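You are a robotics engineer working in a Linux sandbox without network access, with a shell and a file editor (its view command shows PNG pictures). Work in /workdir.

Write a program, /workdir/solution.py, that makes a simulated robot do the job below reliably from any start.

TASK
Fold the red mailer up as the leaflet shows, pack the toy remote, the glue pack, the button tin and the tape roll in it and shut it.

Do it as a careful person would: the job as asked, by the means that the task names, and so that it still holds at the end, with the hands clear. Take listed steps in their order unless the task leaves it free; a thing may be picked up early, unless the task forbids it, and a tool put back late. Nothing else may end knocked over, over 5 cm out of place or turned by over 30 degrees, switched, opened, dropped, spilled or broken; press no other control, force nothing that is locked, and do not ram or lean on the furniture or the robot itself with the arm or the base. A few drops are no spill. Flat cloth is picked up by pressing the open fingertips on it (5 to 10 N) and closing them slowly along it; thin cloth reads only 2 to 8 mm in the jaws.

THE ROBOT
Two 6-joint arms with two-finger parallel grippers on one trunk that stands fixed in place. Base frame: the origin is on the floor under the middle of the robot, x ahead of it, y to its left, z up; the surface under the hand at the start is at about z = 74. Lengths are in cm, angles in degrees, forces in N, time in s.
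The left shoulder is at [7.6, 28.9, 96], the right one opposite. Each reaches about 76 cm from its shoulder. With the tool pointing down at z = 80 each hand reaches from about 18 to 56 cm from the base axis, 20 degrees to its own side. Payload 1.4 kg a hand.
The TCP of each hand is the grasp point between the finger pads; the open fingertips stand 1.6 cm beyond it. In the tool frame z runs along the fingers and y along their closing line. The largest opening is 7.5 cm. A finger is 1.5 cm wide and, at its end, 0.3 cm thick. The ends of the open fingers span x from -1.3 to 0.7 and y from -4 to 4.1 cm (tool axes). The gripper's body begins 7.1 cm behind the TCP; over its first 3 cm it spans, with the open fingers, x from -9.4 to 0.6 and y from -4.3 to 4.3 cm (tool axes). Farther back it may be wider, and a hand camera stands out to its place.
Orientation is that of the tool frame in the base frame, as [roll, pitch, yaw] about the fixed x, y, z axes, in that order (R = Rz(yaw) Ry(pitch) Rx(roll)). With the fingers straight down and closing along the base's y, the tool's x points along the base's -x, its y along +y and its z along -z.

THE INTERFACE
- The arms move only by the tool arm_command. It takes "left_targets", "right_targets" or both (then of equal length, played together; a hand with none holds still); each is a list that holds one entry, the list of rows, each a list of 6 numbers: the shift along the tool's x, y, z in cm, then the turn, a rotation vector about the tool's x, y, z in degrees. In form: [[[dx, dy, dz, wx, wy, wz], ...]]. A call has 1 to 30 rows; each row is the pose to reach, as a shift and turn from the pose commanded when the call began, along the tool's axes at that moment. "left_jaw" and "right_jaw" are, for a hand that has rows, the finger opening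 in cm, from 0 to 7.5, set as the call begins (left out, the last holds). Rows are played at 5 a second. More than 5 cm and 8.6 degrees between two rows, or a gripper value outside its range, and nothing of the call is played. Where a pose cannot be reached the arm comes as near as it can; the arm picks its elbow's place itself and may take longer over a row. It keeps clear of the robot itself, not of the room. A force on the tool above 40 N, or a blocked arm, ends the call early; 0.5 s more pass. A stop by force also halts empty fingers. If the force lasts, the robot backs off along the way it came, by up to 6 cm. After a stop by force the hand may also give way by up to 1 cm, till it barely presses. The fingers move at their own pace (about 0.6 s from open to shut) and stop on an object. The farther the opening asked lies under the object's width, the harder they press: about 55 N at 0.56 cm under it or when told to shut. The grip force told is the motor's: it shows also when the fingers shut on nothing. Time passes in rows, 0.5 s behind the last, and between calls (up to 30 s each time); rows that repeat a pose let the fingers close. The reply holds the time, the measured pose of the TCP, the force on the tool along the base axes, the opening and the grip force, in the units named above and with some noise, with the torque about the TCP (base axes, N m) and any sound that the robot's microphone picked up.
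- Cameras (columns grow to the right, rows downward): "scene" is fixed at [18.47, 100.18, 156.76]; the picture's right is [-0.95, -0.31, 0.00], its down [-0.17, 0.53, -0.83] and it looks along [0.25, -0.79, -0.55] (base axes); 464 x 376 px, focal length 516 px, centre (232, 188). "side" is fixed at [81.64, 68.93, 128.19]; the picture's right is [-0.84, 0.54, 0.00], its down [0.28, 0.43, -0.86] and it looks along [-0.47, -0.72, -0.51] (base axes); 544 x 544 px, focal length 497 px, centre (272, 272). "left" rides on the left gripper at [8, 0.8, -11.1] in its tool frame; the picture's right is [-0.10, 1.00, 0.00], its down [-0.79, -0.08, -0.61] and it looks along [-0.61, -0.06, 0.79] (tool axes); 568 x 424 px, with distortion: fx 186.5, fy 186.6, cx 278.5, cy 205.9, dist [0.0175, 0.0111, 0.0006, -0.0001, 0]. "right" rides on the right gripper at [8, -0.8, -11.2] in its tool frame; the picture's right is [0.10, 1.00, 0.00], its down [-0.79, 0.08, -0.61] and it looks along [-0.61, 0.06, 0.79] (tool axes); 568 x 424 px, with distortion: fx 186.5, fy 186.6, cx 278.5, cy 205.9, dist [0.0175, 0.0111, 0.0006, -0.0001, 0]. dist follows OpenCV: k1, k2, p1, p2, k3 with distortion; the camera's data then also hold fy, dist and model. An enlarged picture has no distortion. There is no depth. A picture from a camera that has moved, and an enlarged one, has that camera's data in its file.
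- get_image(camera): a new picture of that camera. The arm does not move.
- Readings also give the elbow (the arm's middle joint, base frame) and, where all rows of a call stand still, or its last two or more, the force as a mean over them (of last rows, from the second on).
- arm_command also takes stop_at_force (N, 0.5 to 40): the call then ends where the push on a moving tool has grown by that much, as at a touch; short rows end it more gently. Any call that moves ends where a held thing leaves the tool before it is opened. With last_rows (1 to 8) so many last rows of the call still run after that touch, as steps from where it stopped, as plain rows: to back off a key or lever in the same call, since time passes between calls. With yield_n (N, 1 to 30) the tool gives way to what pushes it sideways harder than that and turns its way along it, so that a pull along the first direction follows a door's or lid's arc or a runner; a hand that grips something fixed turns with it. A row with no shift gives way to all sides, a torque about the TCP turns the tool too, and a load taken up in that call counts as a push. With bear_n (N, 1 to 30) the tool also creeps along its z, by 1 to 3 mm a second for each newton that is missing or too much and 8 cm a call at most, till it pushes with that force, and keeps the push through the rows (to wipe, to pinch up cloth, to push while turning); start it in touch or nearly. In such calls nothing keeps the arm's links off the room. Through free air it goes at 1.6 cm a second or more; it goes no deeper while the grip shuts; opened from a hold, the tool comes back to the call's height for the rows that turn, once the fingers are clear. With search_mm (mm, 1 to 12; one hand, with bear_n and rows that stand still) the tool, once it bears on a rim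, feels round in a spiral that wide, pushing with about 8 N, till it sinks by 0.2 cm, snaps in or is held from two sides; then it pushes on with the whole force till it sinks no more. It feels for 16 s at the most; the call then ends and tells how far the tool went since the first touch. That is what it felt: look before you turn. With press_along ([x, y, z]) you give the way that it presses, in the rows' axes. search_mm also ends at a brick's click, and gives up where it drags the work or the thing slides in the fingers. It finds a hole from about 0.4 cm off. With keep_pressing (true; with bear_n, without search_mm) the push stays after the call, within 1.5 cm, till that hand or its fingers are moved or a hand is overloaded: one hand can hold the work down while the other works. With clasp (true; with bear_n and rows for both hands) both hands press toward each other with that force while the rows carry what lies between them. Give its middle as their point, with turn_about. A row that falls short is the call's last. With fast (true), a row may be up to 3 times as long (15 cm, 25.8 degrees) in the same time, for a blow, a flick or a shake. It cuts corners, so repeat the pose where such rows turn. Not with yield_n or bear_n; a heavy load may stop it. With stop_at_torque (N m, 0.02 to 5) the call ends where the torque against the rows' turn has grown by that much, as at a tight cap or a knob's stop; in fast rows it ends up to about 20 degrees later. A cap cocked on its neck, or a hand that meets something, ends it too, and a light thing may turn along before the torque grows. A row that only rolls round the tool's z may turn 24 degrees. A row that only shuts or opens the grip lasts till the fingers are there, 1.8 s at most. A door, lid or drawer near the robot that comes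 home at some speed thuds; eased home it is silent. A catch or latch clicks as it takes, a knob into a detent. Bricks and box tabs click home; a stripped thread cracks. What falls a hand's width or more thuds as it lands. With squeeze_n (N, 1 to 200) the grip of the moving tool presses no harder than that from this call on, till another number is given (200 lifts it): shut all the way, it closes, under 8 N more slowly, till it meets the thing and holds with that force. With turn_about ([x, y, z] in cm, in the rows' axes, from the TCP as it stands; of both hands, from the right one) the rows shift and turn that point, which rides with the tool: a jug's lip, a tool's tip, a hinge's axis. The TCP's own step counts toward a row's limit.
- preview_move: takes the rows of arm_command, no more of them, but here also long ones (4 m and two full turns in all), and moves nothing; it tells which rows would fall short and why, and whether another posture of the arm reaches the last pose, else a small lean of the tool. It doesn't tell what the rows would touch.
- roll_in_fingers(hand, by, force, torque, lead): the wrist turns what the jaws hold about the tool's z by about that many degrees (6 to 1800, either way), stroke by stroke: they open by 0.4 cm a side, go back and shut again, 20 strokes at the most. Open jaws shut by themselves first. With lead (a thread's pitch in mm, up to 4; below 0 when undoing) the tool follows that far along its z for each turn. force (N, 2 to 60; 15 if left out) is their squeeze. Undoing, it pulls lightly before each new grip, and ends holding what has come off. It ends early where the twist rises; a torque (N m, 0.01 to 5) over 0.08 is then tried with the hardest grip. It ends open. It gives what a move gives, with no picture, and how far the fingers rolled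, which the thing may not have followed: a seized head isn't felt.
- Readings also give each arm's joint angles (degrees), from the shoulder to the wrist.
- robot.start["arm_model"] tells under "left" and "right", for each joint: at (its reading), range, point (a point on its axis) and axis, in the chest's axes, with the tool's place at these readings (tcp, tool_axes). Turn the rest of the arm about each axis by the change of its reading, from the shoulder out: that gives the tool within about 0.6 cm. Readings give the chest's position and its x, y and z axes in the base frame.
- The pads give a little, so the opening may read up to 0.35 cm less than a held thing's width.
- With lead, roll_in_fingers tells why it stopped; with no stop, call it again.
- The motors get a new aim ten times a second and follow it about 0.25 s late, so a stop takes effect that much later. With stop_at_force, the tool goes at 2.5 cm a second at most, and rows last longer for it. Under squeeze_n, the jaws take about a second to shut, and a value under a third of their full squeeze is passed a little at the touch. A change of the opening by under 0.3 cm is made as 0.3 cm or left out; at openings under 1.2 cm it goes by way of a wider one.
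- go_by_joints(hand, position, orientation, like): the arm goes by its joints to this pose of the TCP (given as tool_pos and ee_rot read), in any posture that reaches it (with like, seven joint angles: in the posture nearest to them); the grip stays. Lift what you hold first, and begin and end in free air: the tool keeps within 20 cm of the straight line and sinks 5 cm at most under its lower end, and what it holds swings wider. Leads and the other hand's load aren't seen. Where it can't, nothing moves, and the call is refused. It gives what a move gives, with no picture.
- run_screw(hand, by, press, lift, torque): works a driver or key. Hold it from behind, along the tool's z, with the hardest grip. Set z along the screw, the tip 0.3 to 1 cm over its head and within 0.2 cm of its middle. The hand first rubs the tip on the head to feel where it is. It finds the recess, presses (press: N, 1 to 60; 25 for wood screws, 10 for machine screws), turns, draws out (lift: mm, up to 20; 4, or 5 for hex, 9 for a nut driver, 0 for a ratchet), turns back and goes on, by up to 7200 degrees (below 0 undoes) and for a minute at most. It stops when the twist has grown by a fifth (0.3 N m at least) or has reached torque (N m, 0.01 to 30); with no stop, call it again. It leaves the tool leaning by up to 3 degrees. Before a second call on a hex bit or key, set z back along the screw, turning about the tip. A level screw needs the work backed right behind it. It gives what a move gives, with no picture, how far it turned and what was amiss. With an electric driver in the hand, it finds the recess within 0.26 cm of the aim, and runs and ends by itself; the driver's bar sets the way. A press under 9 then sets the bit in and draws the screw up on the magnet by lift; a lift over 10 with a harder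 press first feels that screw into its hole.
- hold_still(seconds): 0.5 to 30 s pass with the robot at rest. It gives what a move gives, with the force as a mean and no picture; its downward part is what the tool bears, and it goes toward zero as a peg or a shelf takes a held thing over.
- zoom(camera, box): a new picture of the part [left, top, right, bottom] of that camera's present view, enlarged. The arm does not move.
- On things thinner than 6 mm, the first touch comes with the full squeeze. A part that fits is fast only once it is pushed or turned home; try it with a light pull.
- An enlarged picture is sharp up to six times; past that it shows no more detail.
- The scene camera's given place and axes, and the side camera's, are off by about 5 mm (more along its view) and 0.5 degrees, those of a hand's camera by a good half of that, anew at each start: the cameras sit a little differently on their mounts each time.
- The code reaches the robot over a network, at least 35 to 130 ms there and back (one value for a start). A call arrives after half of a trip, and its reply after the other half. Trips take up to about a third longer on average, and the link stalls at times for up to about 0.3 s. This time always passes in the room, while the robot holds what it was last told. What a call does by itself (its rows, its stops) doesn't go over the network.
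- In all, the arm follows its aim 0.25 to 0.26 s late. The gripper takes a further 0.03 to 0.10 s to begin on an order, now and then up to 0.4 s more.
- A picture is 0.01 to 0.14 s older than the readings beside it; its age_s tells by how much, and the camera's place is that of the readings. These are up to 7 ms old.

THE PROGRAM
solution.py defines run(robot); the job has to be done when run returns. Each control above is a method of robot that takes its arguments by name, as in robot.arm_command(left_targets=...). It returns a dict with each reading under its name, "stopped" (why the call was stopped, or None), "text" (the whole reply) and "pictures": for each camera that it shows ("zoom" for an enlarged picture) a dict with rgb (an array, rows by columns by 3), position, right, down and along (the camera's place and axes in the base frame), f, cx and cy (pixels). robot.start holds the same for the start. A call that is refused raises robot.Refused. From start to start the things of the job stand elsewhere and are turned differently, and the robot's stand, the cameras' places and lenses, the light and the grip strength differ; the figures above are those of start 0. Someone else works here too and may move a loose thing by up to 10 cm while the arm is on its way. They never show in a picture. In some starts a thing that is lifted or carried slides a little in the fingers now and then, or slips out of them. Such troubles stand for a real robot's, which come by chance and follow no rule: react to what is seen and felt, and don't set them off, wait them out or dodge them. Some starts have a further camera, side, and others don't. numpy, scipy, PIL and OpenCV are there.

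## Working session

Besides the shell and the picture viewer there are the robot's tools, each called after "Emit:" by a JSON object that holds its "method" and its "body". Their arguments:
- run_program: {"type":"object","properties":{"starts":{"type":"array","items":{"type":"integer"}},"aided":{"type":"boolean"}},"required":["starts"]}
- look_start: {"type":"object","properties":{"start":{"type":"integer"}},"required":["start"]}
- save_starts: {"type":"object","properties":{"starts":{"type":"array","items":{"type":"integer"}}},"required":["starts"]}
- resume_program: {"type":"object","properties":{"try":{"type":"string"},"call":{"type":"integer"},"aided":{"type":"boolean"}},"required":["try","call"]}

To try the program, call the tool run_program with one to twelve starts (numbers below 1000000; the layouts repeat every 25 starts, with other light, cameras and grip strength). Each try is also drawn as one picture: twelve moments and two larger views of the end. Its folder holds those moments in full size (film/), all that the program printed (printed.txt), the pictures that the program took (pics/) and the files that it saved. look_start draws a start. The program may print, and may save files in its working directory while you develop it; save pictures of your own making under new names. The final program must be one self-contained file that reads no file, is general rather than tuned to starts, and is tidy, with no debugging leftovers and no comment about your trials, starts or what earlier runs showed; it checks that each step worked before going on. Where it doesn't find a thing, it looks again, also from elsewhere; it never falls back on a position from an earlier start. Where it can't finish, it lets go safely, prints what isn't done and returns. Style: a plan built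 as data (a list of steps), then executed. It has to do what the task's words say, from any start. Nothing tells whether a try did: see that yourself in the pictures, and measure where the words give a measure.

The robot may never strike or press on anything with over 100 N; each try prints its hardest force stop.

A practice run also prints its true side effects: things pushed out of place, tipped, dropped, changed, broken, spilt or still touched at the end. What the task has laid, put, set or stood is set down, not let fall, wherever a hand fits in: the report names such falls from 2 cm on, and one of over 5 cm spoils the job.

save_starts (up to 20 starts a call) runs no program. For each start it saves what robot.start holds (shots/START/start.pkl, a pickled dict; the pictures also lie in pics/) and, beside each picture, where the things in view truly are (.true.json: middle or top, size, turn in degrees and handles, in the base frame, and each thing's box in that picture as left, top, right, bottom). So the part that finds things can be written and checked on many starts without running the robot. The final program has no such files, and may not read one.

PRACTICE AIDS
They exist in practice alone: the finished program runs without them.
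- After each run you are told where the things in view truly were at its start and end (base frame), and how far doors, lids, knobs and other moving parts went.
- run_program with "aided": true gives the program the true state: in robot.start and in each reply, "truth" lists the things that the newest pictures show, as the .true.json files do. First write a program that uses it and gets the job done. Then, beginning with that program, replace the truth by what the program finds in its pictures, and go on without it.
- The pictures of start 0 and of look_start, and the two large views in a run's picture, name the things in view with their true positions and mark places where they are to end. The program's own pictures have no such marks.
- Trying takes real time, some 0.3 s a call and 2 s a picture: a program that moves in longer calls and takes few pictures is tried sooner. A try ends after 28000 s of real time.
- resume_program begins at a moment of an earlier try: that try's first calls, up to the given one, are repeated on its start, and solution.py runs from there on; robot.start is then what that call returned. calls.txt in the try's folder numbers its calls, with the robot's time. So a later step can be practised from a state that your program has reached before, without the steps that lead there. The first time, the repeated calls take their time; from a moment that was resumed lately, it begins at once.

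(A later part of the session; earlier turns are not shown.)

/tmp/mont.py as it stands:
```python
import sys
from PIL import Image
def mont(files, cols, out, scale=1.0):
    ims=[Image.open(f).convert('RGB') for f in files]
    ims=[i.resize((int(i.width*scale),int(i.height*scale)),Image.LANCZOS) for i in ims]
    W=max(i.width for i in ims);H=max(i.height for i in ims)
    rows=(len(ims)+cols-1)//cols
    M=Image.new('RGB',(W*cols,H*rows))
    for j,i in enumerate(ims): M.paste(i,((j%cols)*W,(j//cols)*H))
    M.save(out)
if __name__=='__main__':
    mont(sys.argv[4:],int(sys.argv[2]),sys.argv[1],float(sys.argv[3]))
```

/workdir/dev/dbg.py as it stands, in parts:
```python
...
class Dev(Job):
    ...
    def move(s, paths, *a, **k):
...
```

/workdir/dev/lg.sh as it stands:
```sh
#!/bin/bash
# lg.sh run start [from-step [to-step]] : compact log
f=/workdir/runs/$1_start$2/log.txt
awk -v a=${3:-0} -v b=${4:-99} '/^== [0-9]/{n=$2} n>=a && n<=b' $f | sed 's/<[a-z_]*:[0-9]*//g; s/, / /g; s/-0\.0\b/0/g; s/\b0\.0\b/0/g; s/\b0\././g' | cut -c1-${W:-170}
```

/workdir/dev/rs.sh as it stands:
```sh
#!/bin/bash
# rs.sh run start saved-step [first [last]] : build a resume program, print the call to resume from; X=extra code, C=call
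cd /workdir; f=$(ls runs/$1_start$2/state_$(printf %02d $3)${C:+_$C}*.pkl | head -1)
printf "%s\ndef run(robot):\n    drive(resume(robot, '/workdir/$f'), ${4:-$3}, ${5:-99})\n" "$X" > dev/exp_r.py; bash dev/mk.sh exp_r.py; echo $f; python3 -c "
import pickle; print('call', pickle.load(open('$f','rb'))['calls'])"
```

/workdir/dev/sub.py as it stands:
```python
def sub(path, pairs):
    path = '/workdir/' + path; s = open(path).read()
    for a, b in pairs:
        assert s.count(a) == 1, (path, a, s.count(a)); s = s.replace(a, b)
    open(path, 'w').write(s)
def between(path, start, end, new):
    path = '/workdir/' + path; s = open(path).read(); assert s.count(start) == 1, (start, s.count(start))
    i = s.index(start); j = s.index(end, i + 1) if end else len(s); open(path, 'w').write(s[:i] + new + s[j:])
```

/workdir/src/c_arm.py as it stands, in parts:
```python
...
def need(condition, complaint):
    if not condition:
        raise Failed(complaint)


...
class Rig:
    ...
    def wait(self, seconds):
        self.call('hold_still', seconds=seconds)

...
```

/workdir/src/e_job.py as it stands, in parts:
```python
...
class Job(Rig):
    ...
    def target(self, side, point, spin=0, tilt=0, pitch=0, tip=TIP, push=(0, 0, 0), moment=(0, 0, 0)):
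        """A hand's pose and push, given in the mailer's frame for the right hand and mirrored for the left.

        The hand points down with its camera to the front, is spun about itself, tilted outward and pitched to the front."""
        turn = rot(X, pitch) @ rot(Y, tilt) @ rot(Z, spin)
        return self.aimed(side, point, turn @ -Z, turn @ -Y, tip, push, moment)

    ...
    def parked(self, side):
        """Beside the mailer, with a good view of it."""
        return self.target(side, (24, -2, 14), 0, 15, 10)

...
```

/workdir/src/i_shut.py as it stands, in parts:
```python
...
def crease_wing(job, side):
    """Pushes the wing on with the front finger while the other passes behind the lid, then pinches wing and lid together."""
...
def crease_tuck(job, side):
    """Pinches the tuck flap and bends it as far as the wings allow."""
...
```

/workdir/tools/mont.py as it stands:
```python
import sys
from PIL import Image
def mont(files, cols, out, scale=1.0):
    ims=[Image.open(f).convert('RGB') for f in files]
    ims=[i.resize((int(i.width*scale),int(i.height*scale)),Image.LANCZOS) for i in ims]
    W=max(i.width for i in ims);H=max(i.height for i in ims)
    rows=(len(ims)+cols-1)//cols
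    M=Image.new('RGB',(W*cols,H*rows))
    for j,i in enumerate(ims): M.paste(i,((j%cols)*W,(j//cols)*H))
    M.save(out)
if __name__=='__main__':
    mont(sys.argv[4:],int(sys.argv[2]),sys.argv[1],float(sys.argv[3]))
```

```bash
cd /workdir && cat src/y_plan.py src/z_run.py dev/dbg.py
```

```text
# ---------------------------------------------------------------- when a step fails

def let_go(job):
    """Sets down what is carried, opens the hands and draws them back."""
    for side, arm in job.arms.items():
        with contextlib.suppress(Failed, job.robot.Refused):
            if job.carrier == side and arm.width > 1.4:
                job.move({side: pose((TABLE + MAT + GRIP_HEIGHT - at(arm.goal, TIP)[2]) * Z) @ arm.goal}, step=1, stop_at_force=12)
        with contextlib.suppress(Failed, job.robot.Refused):
            job.move({side: arm.now()}, hold=2)
            job.move({side: arm.goal}, {side: min(7.5, arm.width + 2.5)}, hold=3, squeeze_n=200)
        with contextlib.suppress(Failed, job.robot.Refused):
            out, _, height = abs(at(inv(job.place) @ arm.goal, TIP))
            if height < 9 or out < 16:
                back = arm.goal @ pose(-4 * Z)
                job.move({side: [back, pose(np.clip((12 if out < 26 else 3) - height, 0, 8) * Z) @ back]}, step=1.5)
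    job.holder = job.carrier = None
    for side in SIDES:
        with contextlib.suppress(Failed, job.robot.Refused):
            job.park(side)
        with contextlib.suppress(Failed, job.robot.Refused):
            job.rejoin(side)


def recover(job):
    """Lets go, looks how the mailer now lies and stands, and brings it back to its place if it has been moved."""
    let_go(job)
    if job.room is None:
        return
    job.settled = False
    if job.angles.get('back', 0) > 10 and not clicked(job, 'right'):
        job.tell_apart(dict(floor=0, back=82), dict(floor=14, back=46), dict(floor=18, back=18))
        job.locate('floor', 'back')
    else:
        job.locate(*sorted(job.loose))
    if not near(job.place, job.home, 2.5, 6) and job.angles.get('lid', 0) < 20:
        if job.angles.get('front', 0) < 55:
            square_up(job)
        else:
            recentre(job, 'right' if job.place[1, 3] < job.home[1, 3] else 'left')
            let_go(job)
    job.settled = True


# ---------------------------------------------------------------- the plan

TRIES = 4
# what is to be done, how many steps to go back by if it fails, the action and its arguments
PLAN = [
    ('find the blank and calibrate the hands on it', 0, survey),
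    ('square the blank up', 0, square_up),
    ('lift the right front ear', 0, lift_ear, 'right'),
    ('lift the front wall', 1, lift_front, 'right'),
    ('stand the front wall up', 2, stand_front, 'right'),
    ('fold the left front ear in', 0, fold_front_ear, 'left'),
    ('fold the left back ear in', 0, fold_back_ear, 'left'),
    ('loosen the left side', 0, loosen_strip, 'left'),
    ('put the blank straight', 0, recentre, 'right'),
    ('fold the right front ear in', 0, fold_front_ear, 'right'),
    ('fold the right back ear in', 0, fold_back_ear, 'right'),
    ('loosen the right side', 0, loosen_strip, 'right'),
    ('put the blank straight again', 0, recentre, 'left'),
    ('raise the back wall', 0, raise_back, 'right'),
    ('roll the right side wall in', 1, close_side, 'right'),
    ('let go of the back wall', 0, leave_back, 'right'),
    ('roll the left side wall in', 0, close_side, 'left'),
    ('let go of the tray', 0, finish_tray),
    ('pack the toy remote', 0, pack, 'toy remote'),
    ('pack the glue pack', 0, pack, 'glue pack'),
    ('pack the button tin', 0, pack, 'button tin'),
    ('pack the tape roll', 0, pack, 'tape roll'),
    ('fold the left wing in', 0, turn_wing, 'left'),
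    ('crease the left wing', 1, crease_wing, 'left'),
    ('fold the right wing in', 0, turn_wing, 'right'),
    ('crease the right wing', 1, crease_wing, 'right'),
    ('crease the tuck flap', 0, crease_tuck, 'right'),
    ('shut the lid', 0, shut_lid, 'right'),
]


def execute(job, number=0):
    """Works through the plan; after a failure it lets go, looks again and retries. Returns the steps that are not done."""
    failures, shaken = [0] * len(PLAN), False
    while number < len(PLAN):
        what, back, action, *arguments = PLAN[number]
        try:
            if shaken:
                recover(job)
            action(job, *arguments)
            number, shaken = number + 1, False
        except (Failed, job.robot.Refused, np.linalg.LinAlgError, ValueError, cv2.error) as trouble:
            print(f'Trying to {what}: {trouble}.')
            failures[number] += 1
            if failures[number] == TRIES:
                let_go(job)
                break
            number, shaken = number - back, True
    return [step[0] for step in PLAN[number:]]


def run(robot):
    left_to_do = execute(Job(robot))
    print('Not done: ' + '; '.join(left_to_do) + '.' if left_to_do else 'The mailer is folded, packed and shut.')

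import pickle, os, sys, time, traceback
from PIL import Image
np.set_printoptions(precision=2, suppress=True, linewidth=200)
TNAME = {'front wall': 'front', 'back wall': 'back', 'lid': 'lid', 'tuck flap': 'tuck'}
for _s in SIDES:
    for _a, _b in (('front ear', 'front ear'), ('back ear', 'back ear'), ('outer wall', 'outer'), ('wall top', 'top'), ('inner wall', 'inner'), ('lid wing', 'wing')): TNAME[_s + ' ' + _a] = _s + ' ' + _b
SHORT = lambda n: ''.join(w[0] for w in n.split()).upper() if ' ' in n else n
LOG = []; FAULTS = []
def say(*a): LOG.append(' '.join(map(str, a))); open('log.txt', 'a').write(LOG[-1] + '\n')
def caller():
    f = sys._getframe(2); out = []
    while f and f.f_code.co_name not in ('drive', 'run', 'go', 'execute'):
        if f.f_code.co_name not in ('move', 'play', 'call', 'park', 'pinch', 'locate'): out.append('%s:%d' % (f.f_code.co_name, f.f_lineno - f.f_code.co_firstlineno))
        f = f.f_back
    return '<'.join(out)
class Dev(Job):
    snaps = True
    def __init__(s, robot):
        Job.__init__(s, robot); s.calls = 0; s.ang = {}; s.things = {}; s.trueM = None; s.gauge = np.eye(4); s.lags = []; s.pics = []; s.t = 0
        s.fixed = {k: {a: b for a, b in c.items() if a != 'rgb'} for k, c in robot.start['pictures'].items() if k in ('scene', 'side')}; s.absorb(robot.start)
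    def absorb(s, r):
        t = r.get('truth') or []
        for x in t:
            old = s.things.get(x['name'])
            if old and x['name'] in SIZES and np.linalg.norm(np.subtract(old['centre'], x['centre'])) > 1.5 and min(a.width for a in s.arms.values()) < 9: say('   moved', x['name'], old['centre'], '->', x['centre'], x['yaw'], x['tilt'])
            s.things[x['name']] = x
            if x['name'] == 'red mailer': s.trueM = pose([*x['centre'][:2], TABLE], rot(Z, x['yaw'])); s.lift = (x['centre'][2] - 74.15, x['tilt'])
        s.ang.update({TNAME[x['name'][11:]]: x['now'] for x in t if 'now' in x})
    def call(s, name, **kw):
        r = Job.call(s, name, **kw); s.calls += 1; s.absorb(r); s.t = r.get('t', s.t)
        if 'left_tool_pos' in r:
            for line in r['text'].split('\n'):
                key = line.split(':')[0]
                if not (key.startswith(('left_', 'right_', 'chest')) or key == 't' or 'joints allow' in key or 'stops so far' in key or not key): say('  !! call', s.calls, caller(), line[:170])
            s.lags.append({k: dict(call=s.calls, told=a.inverse(a.told)[0], read=a.inverse(a.read)[0], head=a.heading.copy(), push=a.push, plan=a.planned) for k, a in s.arms.items()})
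        return r
    def row(s, arm, goal, push):
        T = Job.row(s, arm, goal, push)
        if arm.margin < 0: say('  IK', caller(), arm.side, 'margin %.0f' % arm.margin, arm.planned.round(0))
        return T
    def state(s):
        if s.trueM is None: return ''
        D = inv(s.place) @ s.gauge @ s.trueM
        return ' '.join('%s=%.0f' % (SHORT(k), s.ang[k]) for k in PANELS if abs(s.ang.get(k, 0)) >= 1.5 and (k in s.loose or abs(s.ang[k] - s.angles.get(k, 0)) > 2.5)) + ' d(%.1f %.1f %.0f)' % (D[0, 3], D[1, 3], heading(D)) + (' up%.1f/%d' % s.lift if s.lift[0] > 0.25 or s.lift[1] > 1 else '')
    def snap(s, name, p=(0, 0, 4), size=44):
        cam = 'side' if 'side' in s.fixed else 'scene'; c = s.fixed[cam]; q = at(inv(camera_pose(c)) @ s.place, p); u, v = c['cx'] + c['f'] * q[0] / q[2], c['cy'] + c['f'] * q[1] / q[2]; h = size * c['f'] / q[2] / 2
        W, H = 2 * c['cx'], 2 * c['cy']
        r = s.call('zoom', camera=cam, box=[int(max(0, u - h)), int(max(0, v - h * H / W)), int(min(W, u + h)), int(min(H, v + h * H / W))])
        Image.fromarray(r['pictures']['zoom']['rgb']).save('s%03d_%s.jpg' % (s.calls, name), quality=88)
    def move(s, paths, *a, **k):
        who = caller()
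        try: Job.move(s, paths, *a, **k)
        finally:
            near = [x for x in paths if at(s.arms[x].goal, TIP)[2] < TABLE + 8 or s.arms[x].push.any() or 'wing' in who or 'tuck' in who or 'lid' in who]
            if s.snaps and near and not who.startswith(('survey', 'square_up')): s.snap(who.split('<')[0].replace(':', '_'))
            if not who.startswith('survey'): say('  [%d %s]' % (s.calls, who), s.state() if s.snaps and near else '', *['|%s e%s w%.2f' % (x[0], (at(inv(s.place) @ s.arms[x].now(), TIP) - at(inv(s.place) @ s.arms[x].goal, TIP)).round(1).tolist(), s.arms[x].width) + s.force(x) for x in paths])
        if FAULTS and who.startswith(FAULTS[0]):
            FAULTS.pop(0); s.astray |= set(paths); raise Failed('injected')
    def measure(s, name, bent):
        r = Job.measure(s, name, bent); say('  <%d measure %s %.0f true %.0f>' % (s.calls, name, r, s.ang.get(name, 0))); return r
    def tell_apart(s, *shapes):
        Job.tell_apart(s, *shapes); say('  <%d tell_apart' % s.calls, {SHORT(k): (s.angles[k], round(s.ang.get(k, 0))) for k in shapes[0]})
    def force(s, x):
        a = s.arms[x]
        if not a.push.any(): return ''
        T, P, A = a.forward(a.q); lag = a.inverse(a.told)[0] - a.inverse(a.read)[0] - SAG * weight_torques(T, P, A); tau = (lag - a.play * a.heading * 0.7) / GIVE
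        J = np.array([joint_torques(P, A, at(T, TIP), e) for e in np.eye(3)] + list(A.T / 100)).T; W = 1 / (a.play / GIVE); S = np.array([9, 9, 9, 15, 15, 15.])
        w = S * np.linalg.solve((J * S).T * W ** 2 @ (J * S) + np.eye(6) * .25, (J * S).T * W ** 2 @ tau)
        return ' F%s' % (s.place[:3, :3].T @ w[:3]).round(1).tolist()
    def locate(s, *unknown):
        before = (s.place, dict(s.angles), sorted(s.loose | set(unknown)), unknown); s.seen = []
        try: return Job.locate(s, *unknown)
        finally:
            pickle.dump(dict(views=s.seen, before=before, after=(s.place, dict(s.angles)), true=(s.gauge @ s.trueM if s.trueM is not None else None, dict(s.ang)), things=s.things, gauge=s.gauge, arms={k: (a.now(), a.width, a.q) for k, a in s.arms.items()}), open('v%03d.pkl' % s.calls, 'wb'))
            say('  <%d locate %s t=%.0f> (%.1f %.1f %.0f) ag %.2f' % (s.calls, caller(), s.t, *s.place[:2, 3], heading(s.place), AG[-1] if AG else 0), s.state(), '| err', *['%s%+.0f' % (SHORT(k), s.angles.get(k, 0) - s.ang.get(k, 0)) for k in before[2] if abs(s.angles.get(k, 0) - s.ang.get(k, 0)) > 1.5])
    def mark(s, name):
        s.wait(0.5); d = {k: v for k, v in s.__dict__.items() if k not in ('robot', 'seen')}; pickle.dump({**d, "arms": {k: a.__dict__ for k, a in s.arms.items()}}, open("state_%s_%d.pkl" % (name, s.calls), "wb"))
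AG = []; _fit_mailer = fit_mailer; _calibrate = calibrate; _View = View; CUR = []
def fit_mailer(*a, **k): r = _fit_mailer(*a, **k); AG.append(r[2]); return r
class View(_View):
    def __init__(v, camera, picture, place):
        _View.__init__(v, camera, picture, place)
        if CUR and hasattr(CUR[0], 'seen') and picture is not CUR[0].scene_picture: CUR[0].seen.append((camera, picture, place))
def calibrate(job, sightings):
    t = time.time(); r = _calibrate(job, sightings)
    if len(sightings) > 4:
        if job.trueM is not None:
            a = np.subtract(*(job.things['red mailer %s inner wall' % k]['centre'] for k in SIDES[::-1])) if all('red mailer %s inner wall' % k in job.things for k in SIDES) else job.trueM[:3, 0]
            job.gauge = job.place @ inv(on_table(*job.trueM[:2, 3], math.degrees(math.atan2(a[1], a[0]))))
        say('  cal', len(sightings), 'misfit med %.1f max %.1f' % (np.median(r), max(r)), 'gauge', at(job.gauge, (40, 0, 74)) - (40, 0, 74), '%.1f' % heading(job.gauge), 't %.1f' % (time.time() - t))
        pickle.dump(dict(sightings=sightings, views=job.seen, place=job.place, things=job.things, gauge=job.gauge, errors={k: a.errors for k, a in job.arms.items()}, start=job.robot.start), open('cal.pkl', 'wb'))
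    return r
def resume(robot, path):
    G = Dev.__new__(Dev); G.__dict__.update(pickle.load(open(path, 'rb'))); G.robot = robot
    for k, d in list(G.arms.items()): G.arms[k] = Arm.__new__(Arm); G.arms[k].__dict__.update(d)
    return G
_spot = spot; _fit_thing = fit_thing; _recover = recover; NF = [0]
def thing_error(job, name, T):
    t = job.things.get(name)
    if T is None or not t: return ''
    true = job.gauge @ pose(np.array(t['centre']) - Z * SIZES[name][2] / 2, rot(Z, t['yaw']))
    return 'err %s%s' % ((T[:3, 3] - true[:3, 3]).round(1).tolist(), ' %.0f' % wrap(heading(T) - heading(true), 180) if SIZES[name][0] > 5 else '')
def keep(job, view, name, guesses, tag):
    NF[0] += 1; v = [v for v in job.seen if v[2] is view.place][-1:]
    pickle.dump(dict(views=v, name=name, guesses=guesses, things=job.things, gauge=job.gauge, place=job.place), open('%s%03d%s.pkl' % (tag, job.calls, view.camera[0]), 'wb'))
def spot(job, view, name, guesses=()):
    q, T = _spot(job, view, name, guesses); keep(job, view, name, guesses, 'g')
    if q > .25 or len(guesses): say('  spot', job.calls, caller(), view.camera[0], 'q %.2f' % q, '' if T is None else T[:3, 3].round(1).tolist(), thing_error(job, name, T))
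    return q, T
def fit_thing(view, name, guess, *a):
    q, T = _fit_thing(view, name, guess, *a)
    if sys._getframe(1).f_code.co_name == 'put_in':
        job = CUR[0]; keep(job, view, name, [guess], 'h'); say('  inhand', job.calls, 'q %.2f' % q, 'shift', (inv(guess) @ T)[:2, 3].round(1).tolist(), 'guess', thing_error(job, name, guess), 'fit', thing_error(job, name, T))
    return q, T
def recover(job):
    say('== recover call', job.calls); _recover(job); say('== recovered call', job.calls)
class Enough(Exception): pass
def drive(job, first=0, last=99):
    CUR[:] = [job]; job.seen = []
    for k, v in dict(clicks_before={k: -1 for k, n in (('right', 14), ('left', 16)) if first > n}, packed={}, carrier=None, settled=first > 1, astray=set()).items(): job.__dict__.setdefault(k, v)
    def wrapped(n, what, step):
        def go(job, *args):
            if job.calls != calls0: job.mark('%02d' % n)
            if n > last: raise Enough()
            say('== %d %s call %d t %.0f' % (n, what, job.calls, job.t))
            try: step(job, *args)
            except Exception as e: say('FAILED', job.calls, repr(e), traceback.format_exc(limit=-2) if not isinstance(e, Failed) else ''); job.snap('failed'); raise
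        return go
    calls0 = job.calls; PLAN[:] = [(what, back, wrapped(n, what, step), *args) for n, (what, back, step, *args) in enumerate(PLAN)]
    try: rest = execute(job, first); print('not done: ' + rest[0] if rest else 'all done', 't %.0f' % job.t)
    except Enough: print('done', last)
    except Exception as e: say(traceback.format_exc(limit=-3)); print('CRASH', repr(e))
    say('== end call', job.calls); job.snap('end')
    pickle.dump(job.lags, open('lags.pkl', 'wb'))
```

Emit:
{"method": "resume_program", "body": {"try": "093_start5", "call": 508, "aided": true}}

```text
start 5: the program ran to its end; ended at 819 s after 146 calls; force stops 0; side effects: mailer front is still touched; picture: runs/096_start5/film.png
truly, at the start (base frame, cm): red mailer middle [36.1, 5.3, 74.1], turned -78.0 degrees; toy remote middle [58.0, 39.9, 75.7], turned 8.0 degrees; red mailer inside top [36.5, 5.4, 74.3], turned -78.0 degrees; glue pack middle [35.9, -40.2, 75.8], turned 152.0 degrees; button tin middle [39.5, -29.8, 75.8], turned 160.0 degrees; tape roll middle [45.1, 38.5, 75.7], turned 96.0 degrees; red mailer right front ear middle [30.7, -8.9, 74.1], turned to -0.0 degrees (shut 90.0, open 0.0); red mailer left wall top middle [32.6, 22.0, 74.1], turned to 0.0 degrees (shut 90.0, open 0.0); red mailer left outer wall middle [33.3, 18.8, 74.1], turned to -0.0 degrees (shut 90.0, open 0.0); red mailer right wall top middle [39.5, -11.3, 74.1], turned to 0.0 degrees (shut 90.0, open 0.0); red mailer left inner wall middle [32.0, 25.1, 74.1], turned to 0.0 degrees (shut 90.0, open 0.0); red mailer right inner wall middle [40.2, -14.4, 74.1], turned to 0.0 degrees (shut 90.0, open 0.0); red mailer right outer wall middle [38.9, -8.1, 74.1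], turned to -0.0 degrees (shut 90.0, open 0.0); red mailer left back ear middle [41.5, 19.6, 74.1], turned to 0.0 degrees (shut 90.0, open 0.0); red mailer left front ear middle [25.5, 16.3, 74.1], turned to -0.0 degrees (shut 90.0, open 0.0); red mailer front wall middle [28.0, 3.7, 74.1], turned to -0.0 degrees (shut 90.0, open 0.0)
truly, at the end (base frame, cm): red mailer middle [40.3, 4.8, 74.2], turned -88.0 degrees; toy remote middle [42.9, 5.6, 75.2], turned -88.0 degrees; red mailer inside top [40.7, 4.8, 74.3], turned -88.0 degrees; glue pack middle [38.1, 4.5, 75.3], turned 93.0 degrees; button tin middle [38.2, -1.4, 75.3], turned 160.0 degrees; tape roll middle [37.6, 10.7, 75.2], turned 70.0 degrees; red mailer left inner wall middle [39.9, 14.9, 77.2], turned to 97.8 degrees (shut 90.0, open 0.0); red mailer left wall top middle [39.9, 15.3, 80.0], turned to 81.5 degrees (shut 90.0, open 0.0); red mailer left outer wall middle [39.9, 15.6, 77.1], turned to 89.6 degrees (shut 90.0, open 0.0); red mailer front wall middle [34.9, 4.5, 77.0], turned to 89.7 degrees (shut 90.0, open 0.0); red mailer left back ear middle [42.9, 15.4, 76.9], turned to 89.5 degrees (shut 90.0, open 0.0); red mailer left lid wing middle [43.4, 14.2, 85.3], turned to 99.3 degrees (shut 90.0, open 0.0); red mailer back wall middle [45.7, 5.0, 77.1], turned to 89.6 degrees (shut 90.0, open 0.0); red mailer lid middle [45.9, 5.0, 85.2], turned to -1.4 degrees (shut 90.0, open 0.0); red mailer right lid wing middle [44.2, -4.4, 85.3], turned to 99.5 degrees (shut 90.0, open 0.0); red mailer right wall top middle [40.7, -5.8, 80.0], turned to 85.8 degrees (shut 90.0, open 0.0)
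truly, parts that move: red mailer right front ear turns from 90 (shut) to 0 (open) degrees: -0 at the start, -0 to 89.5 on the way, 89.5 at the end; red mailer left wall top turns from 90 (shut) to 0 (open) degrees: 0 at the start, 0 to 81.5 on the way, 81.5 at the end; red mailer left outer wall turns from 90 (shut) to 0 (open) degrees: -0 at the start, -0 to 89.6 on the way, 89.6 at the end; red mailer right wall top turns from 90 (shut) to 0 (open) degrees: 0 at the start, 0 to 86.1 on the way, 85.8 at the end; red mailer left inner wall turns from 90 (shut) to 0 (open) degrees: 0 at the start, 0 to 97.8 on the way, 97.8 at the end; red mailer right inner wall turns from 90 (shut) to 0 (open) degrees: 0 at the start, 0 to 94.1 on the way, 93.9 at the end; red mailer right outer wall turns from 90 (shut) to 0 (open) degrees: -0 at the start, -0 to 89.6 on the way, 89.5 at the end; red mailer left back ear turns from 90 (shut) to 0 (open) degrees: 0 at the start, 0 to 89.5 on the way, 89.5 at the end
Trying to fold the right wing in: the right hand missed the wing.
Trying to crease the right wing: the wing does not turn far enough.
done 25
```

```bash
cd /workdir && W=200 dev/lg.sh 096 5 && ls runs/096_start5/*.jpg | wc -l
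```

```text
== 22 fold the left wing in call 508 t 619
  [510 hold_wall:4] RT=86 RI=94 d(.1 -.2 0) |r e[-.2 -.1 -.1] w3.00
  [512 hold_wall:5] RT=86 RI=94 d(.1 -.2 0) |r e[-.1 .2 0] w3.00
  [514 hold_wall:6] RT=86 RI=94 d(.1 .1 0) |r e[-.2 .2 .1] w0.25
  [516 hold_wall:9] RT=86 RI=94 d(.1 .1 0) |r e[-.5 .1 .2] w0.25 F[1.5 -.2 -13.0]
  <519 locate turn_wing:9 t=628> (39.6 4.1 -88) ag .70 RT=86 RI=94 d(-.2 -.1 -1) | err lid+3
  [521 turn_wing:12] RT=86 RI=94 d(-.1 -.1 -1) |l e[.1 .2 -.1] w4.50
  [523 turn_wing:13] RT=86 RI=94 d(-.1 -.1 -1) |l e[-.1 .1 -.1] w4.50
  [525 turn_wing:14] RT=86 RI=94 d(-.1 -.1 -1) |l e[-.1 -.1 -.4] w0.20
  [527 turn_wing:15] LW=125 RT=86 RI=94 d(-.1 -.1 -1) |l e[.1 -.2 -.4] w0.20 F[-.4 -.7 1.2]
  [529 turn_wing:17] LW=71 RT=86 RI=94 d(-.1 0 -1) |l e[-.2 -.2 -.5] w0.20
  [531 turn_wing:18] LW=66 RT=86 RI=94 d(-.1 0 -1) |l e[0 .2 .1] w3.00
== 23 crease the left wing call 532 t 649
  [534 crease_wing:10] RT=86 RI=94 d(-.1 -.1 -1) |l e[.1 -.1 -.1] w5.00
  [536 crease_wing:11] lid=-2 LW=142 RT=86 RI=94 d(-.2 -.3 0) |l e[1.0 -.7 .4] w5.00 F[.6 .8 -.2] |r e[-.6 -.2 .1] w0.25 F[-.7 -.1 -13.5]
  [538 crease_wing:13] LW=172 RT=86 RI=94 d(-.2 -.4 0) |l e[.6 -.6 .3] w0.85 |r e[-.6 -.1 .1] w0.28 F[1.6 -.2 -14.5]
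  [541 crease_wing:16] LW=99 RT=86 RI=94 d(-.2 -.4 0) |l e[0 0 -.1] w4.97
  [543 crease_wing:17] LW=99 RT=86 RI=94 d(-.2 -.4 0) |l e[0 -.2 -.1] w4.97
== 24 fold the right wing in call 544 t 673
  [546 hold_wall:4] RT=86 RI=94 d(-.2 -.4 0) |l e[.1 0 .1] w2.98
  [548 hold_wall:5] RT=86 RI=94 d(-.2 -.4 0) |l e[-.1 -.2 -.2] w2.98
  [550 hold_wall:6] RT=86 RI=94 d(-.1 -.2 0) |l e[-.1 -.3 -.2] w0.25
  [552 release_wall:3] RT=86 RI=94 d(-.1 -.2 0) |r e[-.4 -.1 .1] w0.30
  [554 release_wall:4] RT=86 RI=94 d(0 -.3 0) |r e[.1 .1 -.2] w3.00
  [556 hold_wall:9] RT=86 RI=94 d(-.1 -.2 0) |l e[0 -.1 -.1] w0.25 F[-.2 -.2 -14.1]
  <559 locate turn_wing:9 t=688> (39.5 4.0 -88) ag .88 RT=86 RI=94 d(-.2 -.1 1) | err
  [561 turn_wing:12] RT=86 RI=94 d(-.2 -.1 1) |r e[-.1 .1 .1] w4.50
  [563 turn_wing:13] RT=86 RI=94 d(-.2 -.1 1) |r e[-.2 .2 -.1] w4.50
  [565 turn_wing:14] RT=86 RI=94 d(-.2 -.1 1) |r e[-.1 -.2 -.3] w2.67
FAILED 565 Failed('the right hand missed the wing') 
== recover call 566
  [568 let_go:7] RT=86 RI=94 d(-.1 -.1 1) |l e[0 -.2 -.1] w0.25
  [570 let_go:8] RT=86 RI=94 d(-.2 -.2 -0) |l e[0 0 -.1] w2.75
  [571 let_go:13]  |l e[0 .1 0] w2.75
  [572 let_go:7]  |r e[0 0 0] w0.25
  [573 let_go:8]  |r e[-.1 -.1 0] w2.75
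  [574 let_go:13]  |r e[0 .2 -.1] w2.75
  [575 let_go:17]  |l e[0 .1 -.1] w2.75
  [576 let_go:17]  |r e[0 -.1 -.2] w2.75
  <579 locate recover:10 t=715> (39.5 4.1 -88) ag .94 RT=86 RI=94 d(0 -.2 -1) | err tuck+3
== recovered call 579
== 24 fold the right wing in call 580 t 717
  [582 hold_wall:4] RT=86 RI=94 d(0 -.2 -1) |l e[0 -.1 -.1] w3.05
  [584 hold_wall:5] RT=86 RI=94 d(0 -.2 -1) |l e[-.2 -.1 -.2] w3.05
  [586 hold_wall:6] RT=86 RI=94 d(.1 -.1 0) |l e[-.1 -.1 -.2] w0.25
  [588 hold_wall:9] RT=86 RI=94 d(0 -.1 0) |l e[-.1 0 -.1] w0.25 F[.5 -.4 -14.3]
  <591 locate turn_wing:9 t=726> (39.5 4.2 -88) ag .82 RT=86 RI=94 d(0 -.1 1) | err tuck+2
  [593 turn_wing:12] RT=86 RI=94 d(0 -.1 1) |r e[-.1 0 -.1] w4.45
  [595 turn_wing:13] RT=86 RI=94 d(0 -.1 1) |r e[-.1 0 -.2] w4.45
  [597 turn_wing:14] RT=86 RI=94 d(0 -.1 1) |r e[-.1 -.1 -.3] w0.20
  [599 turn_wing:15] lid=-3 RT=86 RI=94 RW=125 d(0 -.1 1) |r e[-.2 0 -.3] w0.20 F[.1 .3 -.5]
  [601 turn_wing:17] lid=-3 RT=86 RI=94 RW=71 d(.1 -.1 1) |r e[.1 0 -.3] w0.20
  [603 turn_wing:18] lid=-3 RT=86 RI=94 RW=66 d(.1 -.1 1) |r e[-.1 .1 0] w3.00
== 25 crease the right wing call 604 t 747
  [606 crease_wing:10] lid=-3 RT=86 RI=94 d(.1 -.1 1) |r e[0 .3 .1] w5.00
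  [608 crease_wing:11] lid=-3 RT=86 RI=94 RW=128 d(.1 -.1 1) |r e[-.9 -1.0 .1] w5.00 F[-.9 1.6 0] |l e[-.1 -.1 -.1] w0.25 F[3.3 -.4 -14.8]
  [610 crease_wing:13] lid=-2 RT=86 RI=94 RW=132 d(.1 -.1 1) |r e[-.9 -1.1 .2] w3.92 |l e[-.1 0 -.1] w0.28 F[.5 -.5 -15.5]
  [613 crease_wing:16] lid=-2 RT=86 RI=94 RW=62 d(.2 -.1 -0) |r e[0 .1 0] w5.00
  [615 crease_wing:17] RT=86 RI=94 RW=62 d(.2 0 -0) |r e[-.1 .1 -.1] w5.00
FAILED 615 Failed('the wing does not turn far enough') 
== recover call 616
  [618 let_go:7] RT=86 RI=94 RW=62 d(.2 0 -0) |l e[0 -.1 -.1] w0.28
  [620 let_go:8] RT=86 RI=94 RW=62 d(.2 0 -0) |l e[.1 .3 .1] w2.77
  [621 let_go:13]  |l e[.1 .1 0] w2.77
  [622 let_go:7]  |r e[0 0 0] w5.00
  [623 let_go:8]  |r e[0 .1 .1] w7.50
  [624 let_go:17]  |l e[0 -.1 0] w2.77
  [625 let_go:17]  |r e[.1 -.1 -.1] w7.50
  <628 locate recover:10 t=782> (39.6 4.0 -88) ag .93 RT=86 RI=94 RW=62 d(0 -.1 -0) | err tuck+2
== recovered call 628
== 24 fold the right wing in call 629 t 784
  [631 hold_wall:4] RT=86 RI=94 RW=62 d(0 -.1 -0) |l e[.1 0 .1] w3.08
  [633 hold_wall:5] RT=86 RI=94 RW=62 d(0 -.1 -0) |l e[-.1 -.2 -.2] w3.08
  [635 hold_wall:6] RT=86 RI=94 RW=62 d(0 -.1 -0) |l e[-.2 -.1 -.2] w0.25
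  [637 hold_wall:9] RT=86 RI=94 RW=62 d(0 -.1 -0) |l e[-.1 -.1 -.1] w0.25 F[.1 -.2 -14.0]
  <640 locate turn_wing:9 t=793> (39.6 4.1 -89) ag .81 RT=86 RI=94 RW=62 d(.1 -.1 -0) | err tuck+2
== 25 crease the right wing call 641 t 795
  [643 crease_wing:10] RT=86 RI=94 RW=62 d(.1 -.1 -0) |r e[0 .1 0] w5.00
  [645 crease_wing:11] lid=-2 RT=86 RI=94 RW=136 d(.1 -.1 -0) |r e[-.9 -.8 .1] w5.00 F[-.7 1.2 .2] |l e[.1 -.1 -.1] w0.25 F[2.2 -.4 -13.9]
  [647 crease_wing:13] RT=86 RI=94 RW=172 d(.1 -.1 -0) |r e[-.5 -.4 .3] w0.88 |l e[-.1 0 -.1] w0.28 F[0 -.4 -14.5]
  [650 crease_wing:16] RT=86 RI=94 RW=100 d(.1 -.1 -0) |r e[0 .2 0] w4.97
  [652 crease_wing:17] RT=86 RI=94 RW=100 d(.1 -.1 -0) |r e[-.1 .1 -.1] w4.97
== end call 653
55
```

```bash
cd /workdir && ls runs/096_start5/ | head -80 | tr '\n' ' '; sed -n '55,60p;100,104p' runs/096_start5/calls.txt | cut -c1-250; python3 tools/mont.py /tmp/m.png 3 0.9 runs/096_start5/s563* runs/096_start5/s565* runs/096_start5/s608* runs/096_start5/s610* runs/096_start5/s645* runs/096_start5/s647*
```

```text
calls.txt film film.png lags.pkl log.txt pics printed.txt s510_hold_wall_4.jpg s512_hold_wall_5.jpg s514_hold_wall_6.jpg s516_hold_wall_9.jpg s521_turn_wing_12.jpg s523_turn_wing_13.jpg s525_turn_wing_14.jpg s527_turn_wing_15.jpg s529_turn_wing_17.jpg s531_turn_wing_18.jpg s534_crease_wing_10.jpg s536_crease_wing_11.jpg s538_crease_wing_13.jpg s541_crease_wing_16.jpg s543_crease_wing_17.jpg s546_hold_wall_4.jpg s548_hold_wall_5.jpg s550_hold_wall_6.jpg s552_release_wall_3.jpg s554_release_wall_4.jpg s556_hold_wall_9.jpg s561_turn_wing_12.jpg s563_turn_wing_13.jpg s565_turn_wing_14.jpg s566_failed.jpg s568_let_go_7.jpg s570_let_go_8.jpg s582_hold_wall_4.jpg s584_hold_wall_5.jpg s586_hold_wall_6.jpg s588_hold_wall_9.jpg s593_turn_wing_12.jpg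 s595_turn_wing_13.jpg s597_turn_wing_14.jpg s599_turn_wing_15.jpg s601_turn_wing_17.jpg s603_turn_wing_18.jpg s606_crease_wing_10.jpg s608_crease_wing_11.jpg s610_crease_wing_13.jpg s613_crease_wing_16.jpg s615_crease_wing_17.jpg s616_failed.jpg s618_let_go_7.jpg s620_let_go_8.jpg s631_hold_wall_4.jpg s633_hold_wall_5.jpg s635_hold_wall_6.jpg s637_hold_wall_9.jpg s643_crease_wing_10.jpg s645_crease_wing_11.jpg s647_crease_wing_13.jpg s650_crease_wing_16.jpg s652_crease_wing_17.jpg s654_end.jpg solution.py state_23_532.pkl state_24_544.pkl state_24_580.pkl state_24_629.pkl state_25_604.pkl state_25_641.pkl state_26_653.pkl v519.pkl v559.pkl v579.pkl v591.pkl v628.pkl v640.pkl 55 70.0 s arm_command
56 70.1 s zoom
57 70.2 s zoom
58 70.4 s get_image
59 70.5 s get_image
60 72.2 s arm_command
100 118.4 s arm_command
101 118.5 s zoom
102 121.0 s arm_command
103 121.1 s zoom
104 123.1 s arm_command
```

View /tmp/m.png

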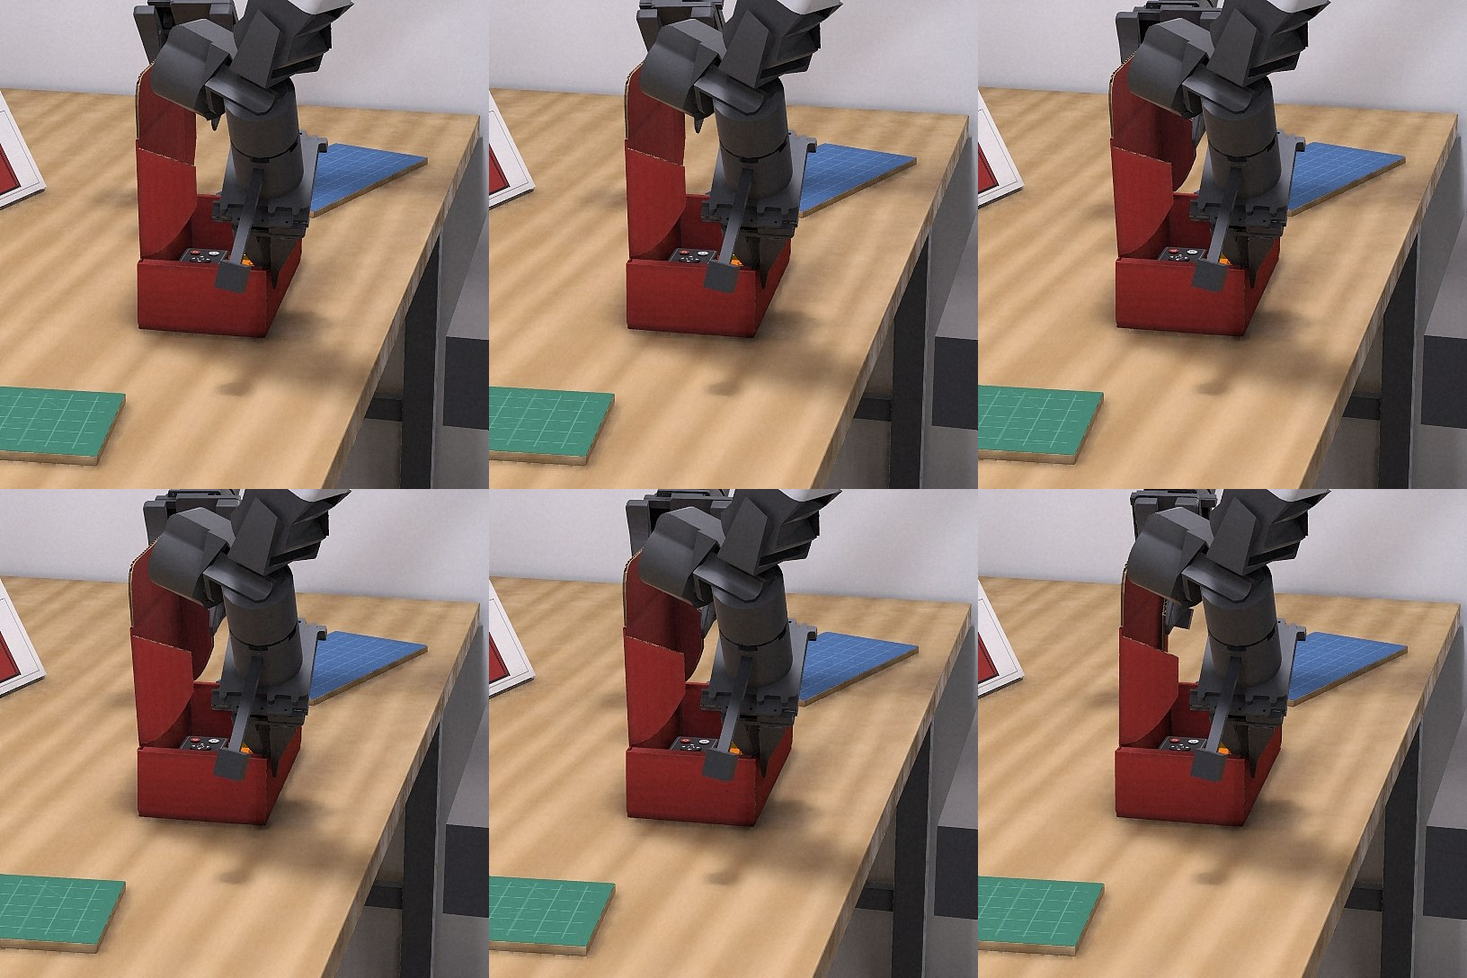

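```bash
cd /workdir && python3 - <<'E'
exec(open('/workdir/dev/sub.py').read())
between('src/i_shut.py', "def crease_wing(job, side):", "def crease_tuck(job, side):", '''def crease_wing(job, side):
    """Pushes the wing on with the front finger while the other passes behind the lid, then pinches wing and lid together."""
    opening = 5

    def finger(u, v, inward=0, back=0):
        return job.target(side, (u, v, 12.2), 90, np.interp(u, (7, 13), (66, 52)), 0, (0, opening / 2, 1.6), (-inward, back, 0))

    pushed = finger(5.6, 3.3, 1, 2)
    job.move({side: [job.target(side, (17, 2, 14), 50, 40, 15), finger(15.5, 1.8)]}, {side: opening})
    job.move({side: [finger(12.3, 1.8), finger(10.3, 1.8, 2), finger(8, 2.4, 2.5, 1), pushed]}, step=0.7, hold=2)
    job.move({side: [pushed] * 4 + [finger(5.6, 2.9)]}, {side: 0}, hold=9, squeeze_n=15)
    flattened = 0.45 < job.arms[side].width < 1.5
    job.wait(3)
    job.move({side: [finger(5.6, 2.9)] * 3 + [finger(15, 2.8)]}, {side: opening}, step=2, squeeze_n=200)
    job.move({side: [job.target(side, (20, 1, 14), 50, 38, 8), job.parked(side)]})
    need(flattened, 'the wing does not turn far enough')
    job.angles[side + ' wing'] = 99


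''')
E
grep -n "def crease_tuck" -B3 src/i_shut.py | head; cat dev/sub.py; dev/rs.sh 093 5 22 22 27
```

```text
48-    job.angles[side + ' wing'] = 99
49-
50-
51:def crease_tuck(job, side):
def sub(path, pairs):
    path = '/workdir/' + path; s = open(path).read()
    for a, b in pairs:
        assert s.count(a) == 1, (path, a, s.count(a)); s = s.replace(a, b)
    open(path, 'w').write(s)
def between(path, start, end, new):
    path = '/workdir/' + path; s = open(path).read(); assert s.count(start) == 1, (start, s.count(start))
    i = s.index(start); j = s.index(end, i + 1) if end else len(s); open(path, 'w').write(s[:i] + new + s[j:])
runs/093_start5/state_22.pkl
call 508
```

Emit:
{"method": "resume_program", "body": {"try": "093_start5", "call": 508, "aided": true}}

```text
start 5: the program ran to its end; ended at 818 s after 127 calls; force stops 0; side effects: none; picture: runs/097_start5/film.png
truly, at the start (base frame, cm): red mailer middle [36.1, 5.3, 74.1], turned -78.0 degrees; toy remote middle [58.0, 39.9, 75.7], turned 8.0 degrees; red mailer inside top [36.5, 5.4, 74.3], turned -78.0 degrees; glue pack middle [35.9, -40.2, 75.8], turned 152.0 degrees; button tin middle [39.5, -29.8, 75.8], turned 160.0 degrees; tape roll middle [45.1, 38.5, 75.7], turned 96.0 degrees; red mailer right front ear middle [30.7, -8.9, 74.1], turned to -0.0 degrees (shut 90.0, open 0.0); red mailer left wall top middle [32.6, 22.0, 74.1], turned to 0.0 degrees (shut 90.0, open 0.0); red mailer left outer wall middle [33.3, 18.8, 74.1], turned to -0.0 degrees (shut 90.0, open 0.0); red mailer right wall top middle [39.5, -11.3, 74.1], turned to 0.0 degrees (shut 90.0, open 0.0); red mailer left inner wall middle [32.0, 25.1, 74.1], turned to 0.0 degrees (shut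 90.0, open 0.0); red mailer right inner wall middle [40.2, -14.4, 74.1], turned to 0.0 degrees (shut 90.0, open 0.0); red mailer right outer wall middle [38.9, -8.1, 74.1], turned to -0.0 degrees (shut 90.0, open 0.0); red mailer left back ear middle [41.5, 19.6, 74.1], turned to 0.0 degrees (shut 90.0, open 0.0); red mailer left front ear middle [25.5, 16.3, 74.1], turned to -0.0 degrees (shut 90.0, open 0.0); red mailer front wall middle [28.0, 3.7, 74.1], turned to -0.0 degrees (shut 90.0, open 0.0)
truly, at the end (base frame, cm): toy remote middle [43.6, 5.8, 75.2], turned -87.0 degrees; button tin middle [39.0, -1.4, 75.3], turned 161.0 degrees; red mailer right wall top middle [41.6, -5.6, 80.0], turned to 85.3 degrees (shut 90.0, open 0.0); red mailer left wall top middle [40.4, 15.4, 80.0], turned to 81.5 degrees (shut 90.0, open 0.0); red mailer right outer wall middle [41.6, -6.0, 77.1], turned to 89.5 degrees (shut 90.0, open 0.0); red mailer right inner wall middle [41.6, -5.3, 77.2], turned to 93.9 degrees (shut 90.0, open 0.0); red mailer left outer wall middle [40.4, 15.7, 77.1], turned to 89.6 degrees (shut 90.0, open 0.0); red mailer right lid wing middle [41.6, -4.4, 77.6], turned to 102.4 degrees (shut 90.0, open 0.0); red mailer left inner wall middle [40.4, 15.0, 77.2], turned to 97.7 degrees (shut 90.0, open 0.0); red mailer left lid wing middle [40.5, 14.1, 77.6], turned to 102.4 degrees (shut 90.0, open 0.0); goods board middle [37.9, -34.6, 74.4], turned 160.0 degrees; goods board middle [54.0, 39.5, 74.4], turned -84.0 degrees; red mailer lid middle [41.0, 4.9, 79.7], turned to 91.3 degrees (shut 90.0, open 0.0); red mailer front wall middle [35.6, 4.5, 77.0], turned to 89.2 degrees (shut 90.0, open 0.0); red mailer tuck flap middle [35.9,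 4.6, 76.9], turned to 88.3 degrees (shut 90.0, open 0.0); red mailer back wall middle [46.3, 5.2, 77.1], turned to 91.2 degrees (shut 90.0, open 0.0)
truly, parts that move: red mailer right front ear turns from 90 (shut) to 0 (open) degrees: -0 at the start, -0 to 89.5 on the way, 89.5 at the end; red mailer left wall top turns from 90 (shut) to 0 (open) degrees: 0 at the start, 0 to 81.5 on the way, 81.5 at the end; red mailer left outer wall turns from 90 (shut) to 0 (open) degrees: -0 at the start, -0 to 89.6 on the way, 89.6 at the end; red mailer right wall top turns from 90 (shut) to 0 (open) degrees: 0 at the start, 0 to 86.1 on the way, 85.3 at the end; red mailer left inner wall turns from 90 (shut) to 0 (open) degrees: 0 at the start, 0 to 97.8 on the way, 97.7 at the end; red mailer right inner wall turns from 90 (shut) to 0 (open) degrees: 0 at the start, 0 to 94.1 on the way, 93.9 at the end; red mailer right outer wall turns from 90 (shut) to 0 (open) degrees: -0 at the start, -0 to 89.6 on the way, 89.5 at the end; red mailer left back ear turns from 90 (shut) to 0 (open) degrees: 0 at the start, 0 to 89.5 on the way, 89.5 at the end
all done t 816
```

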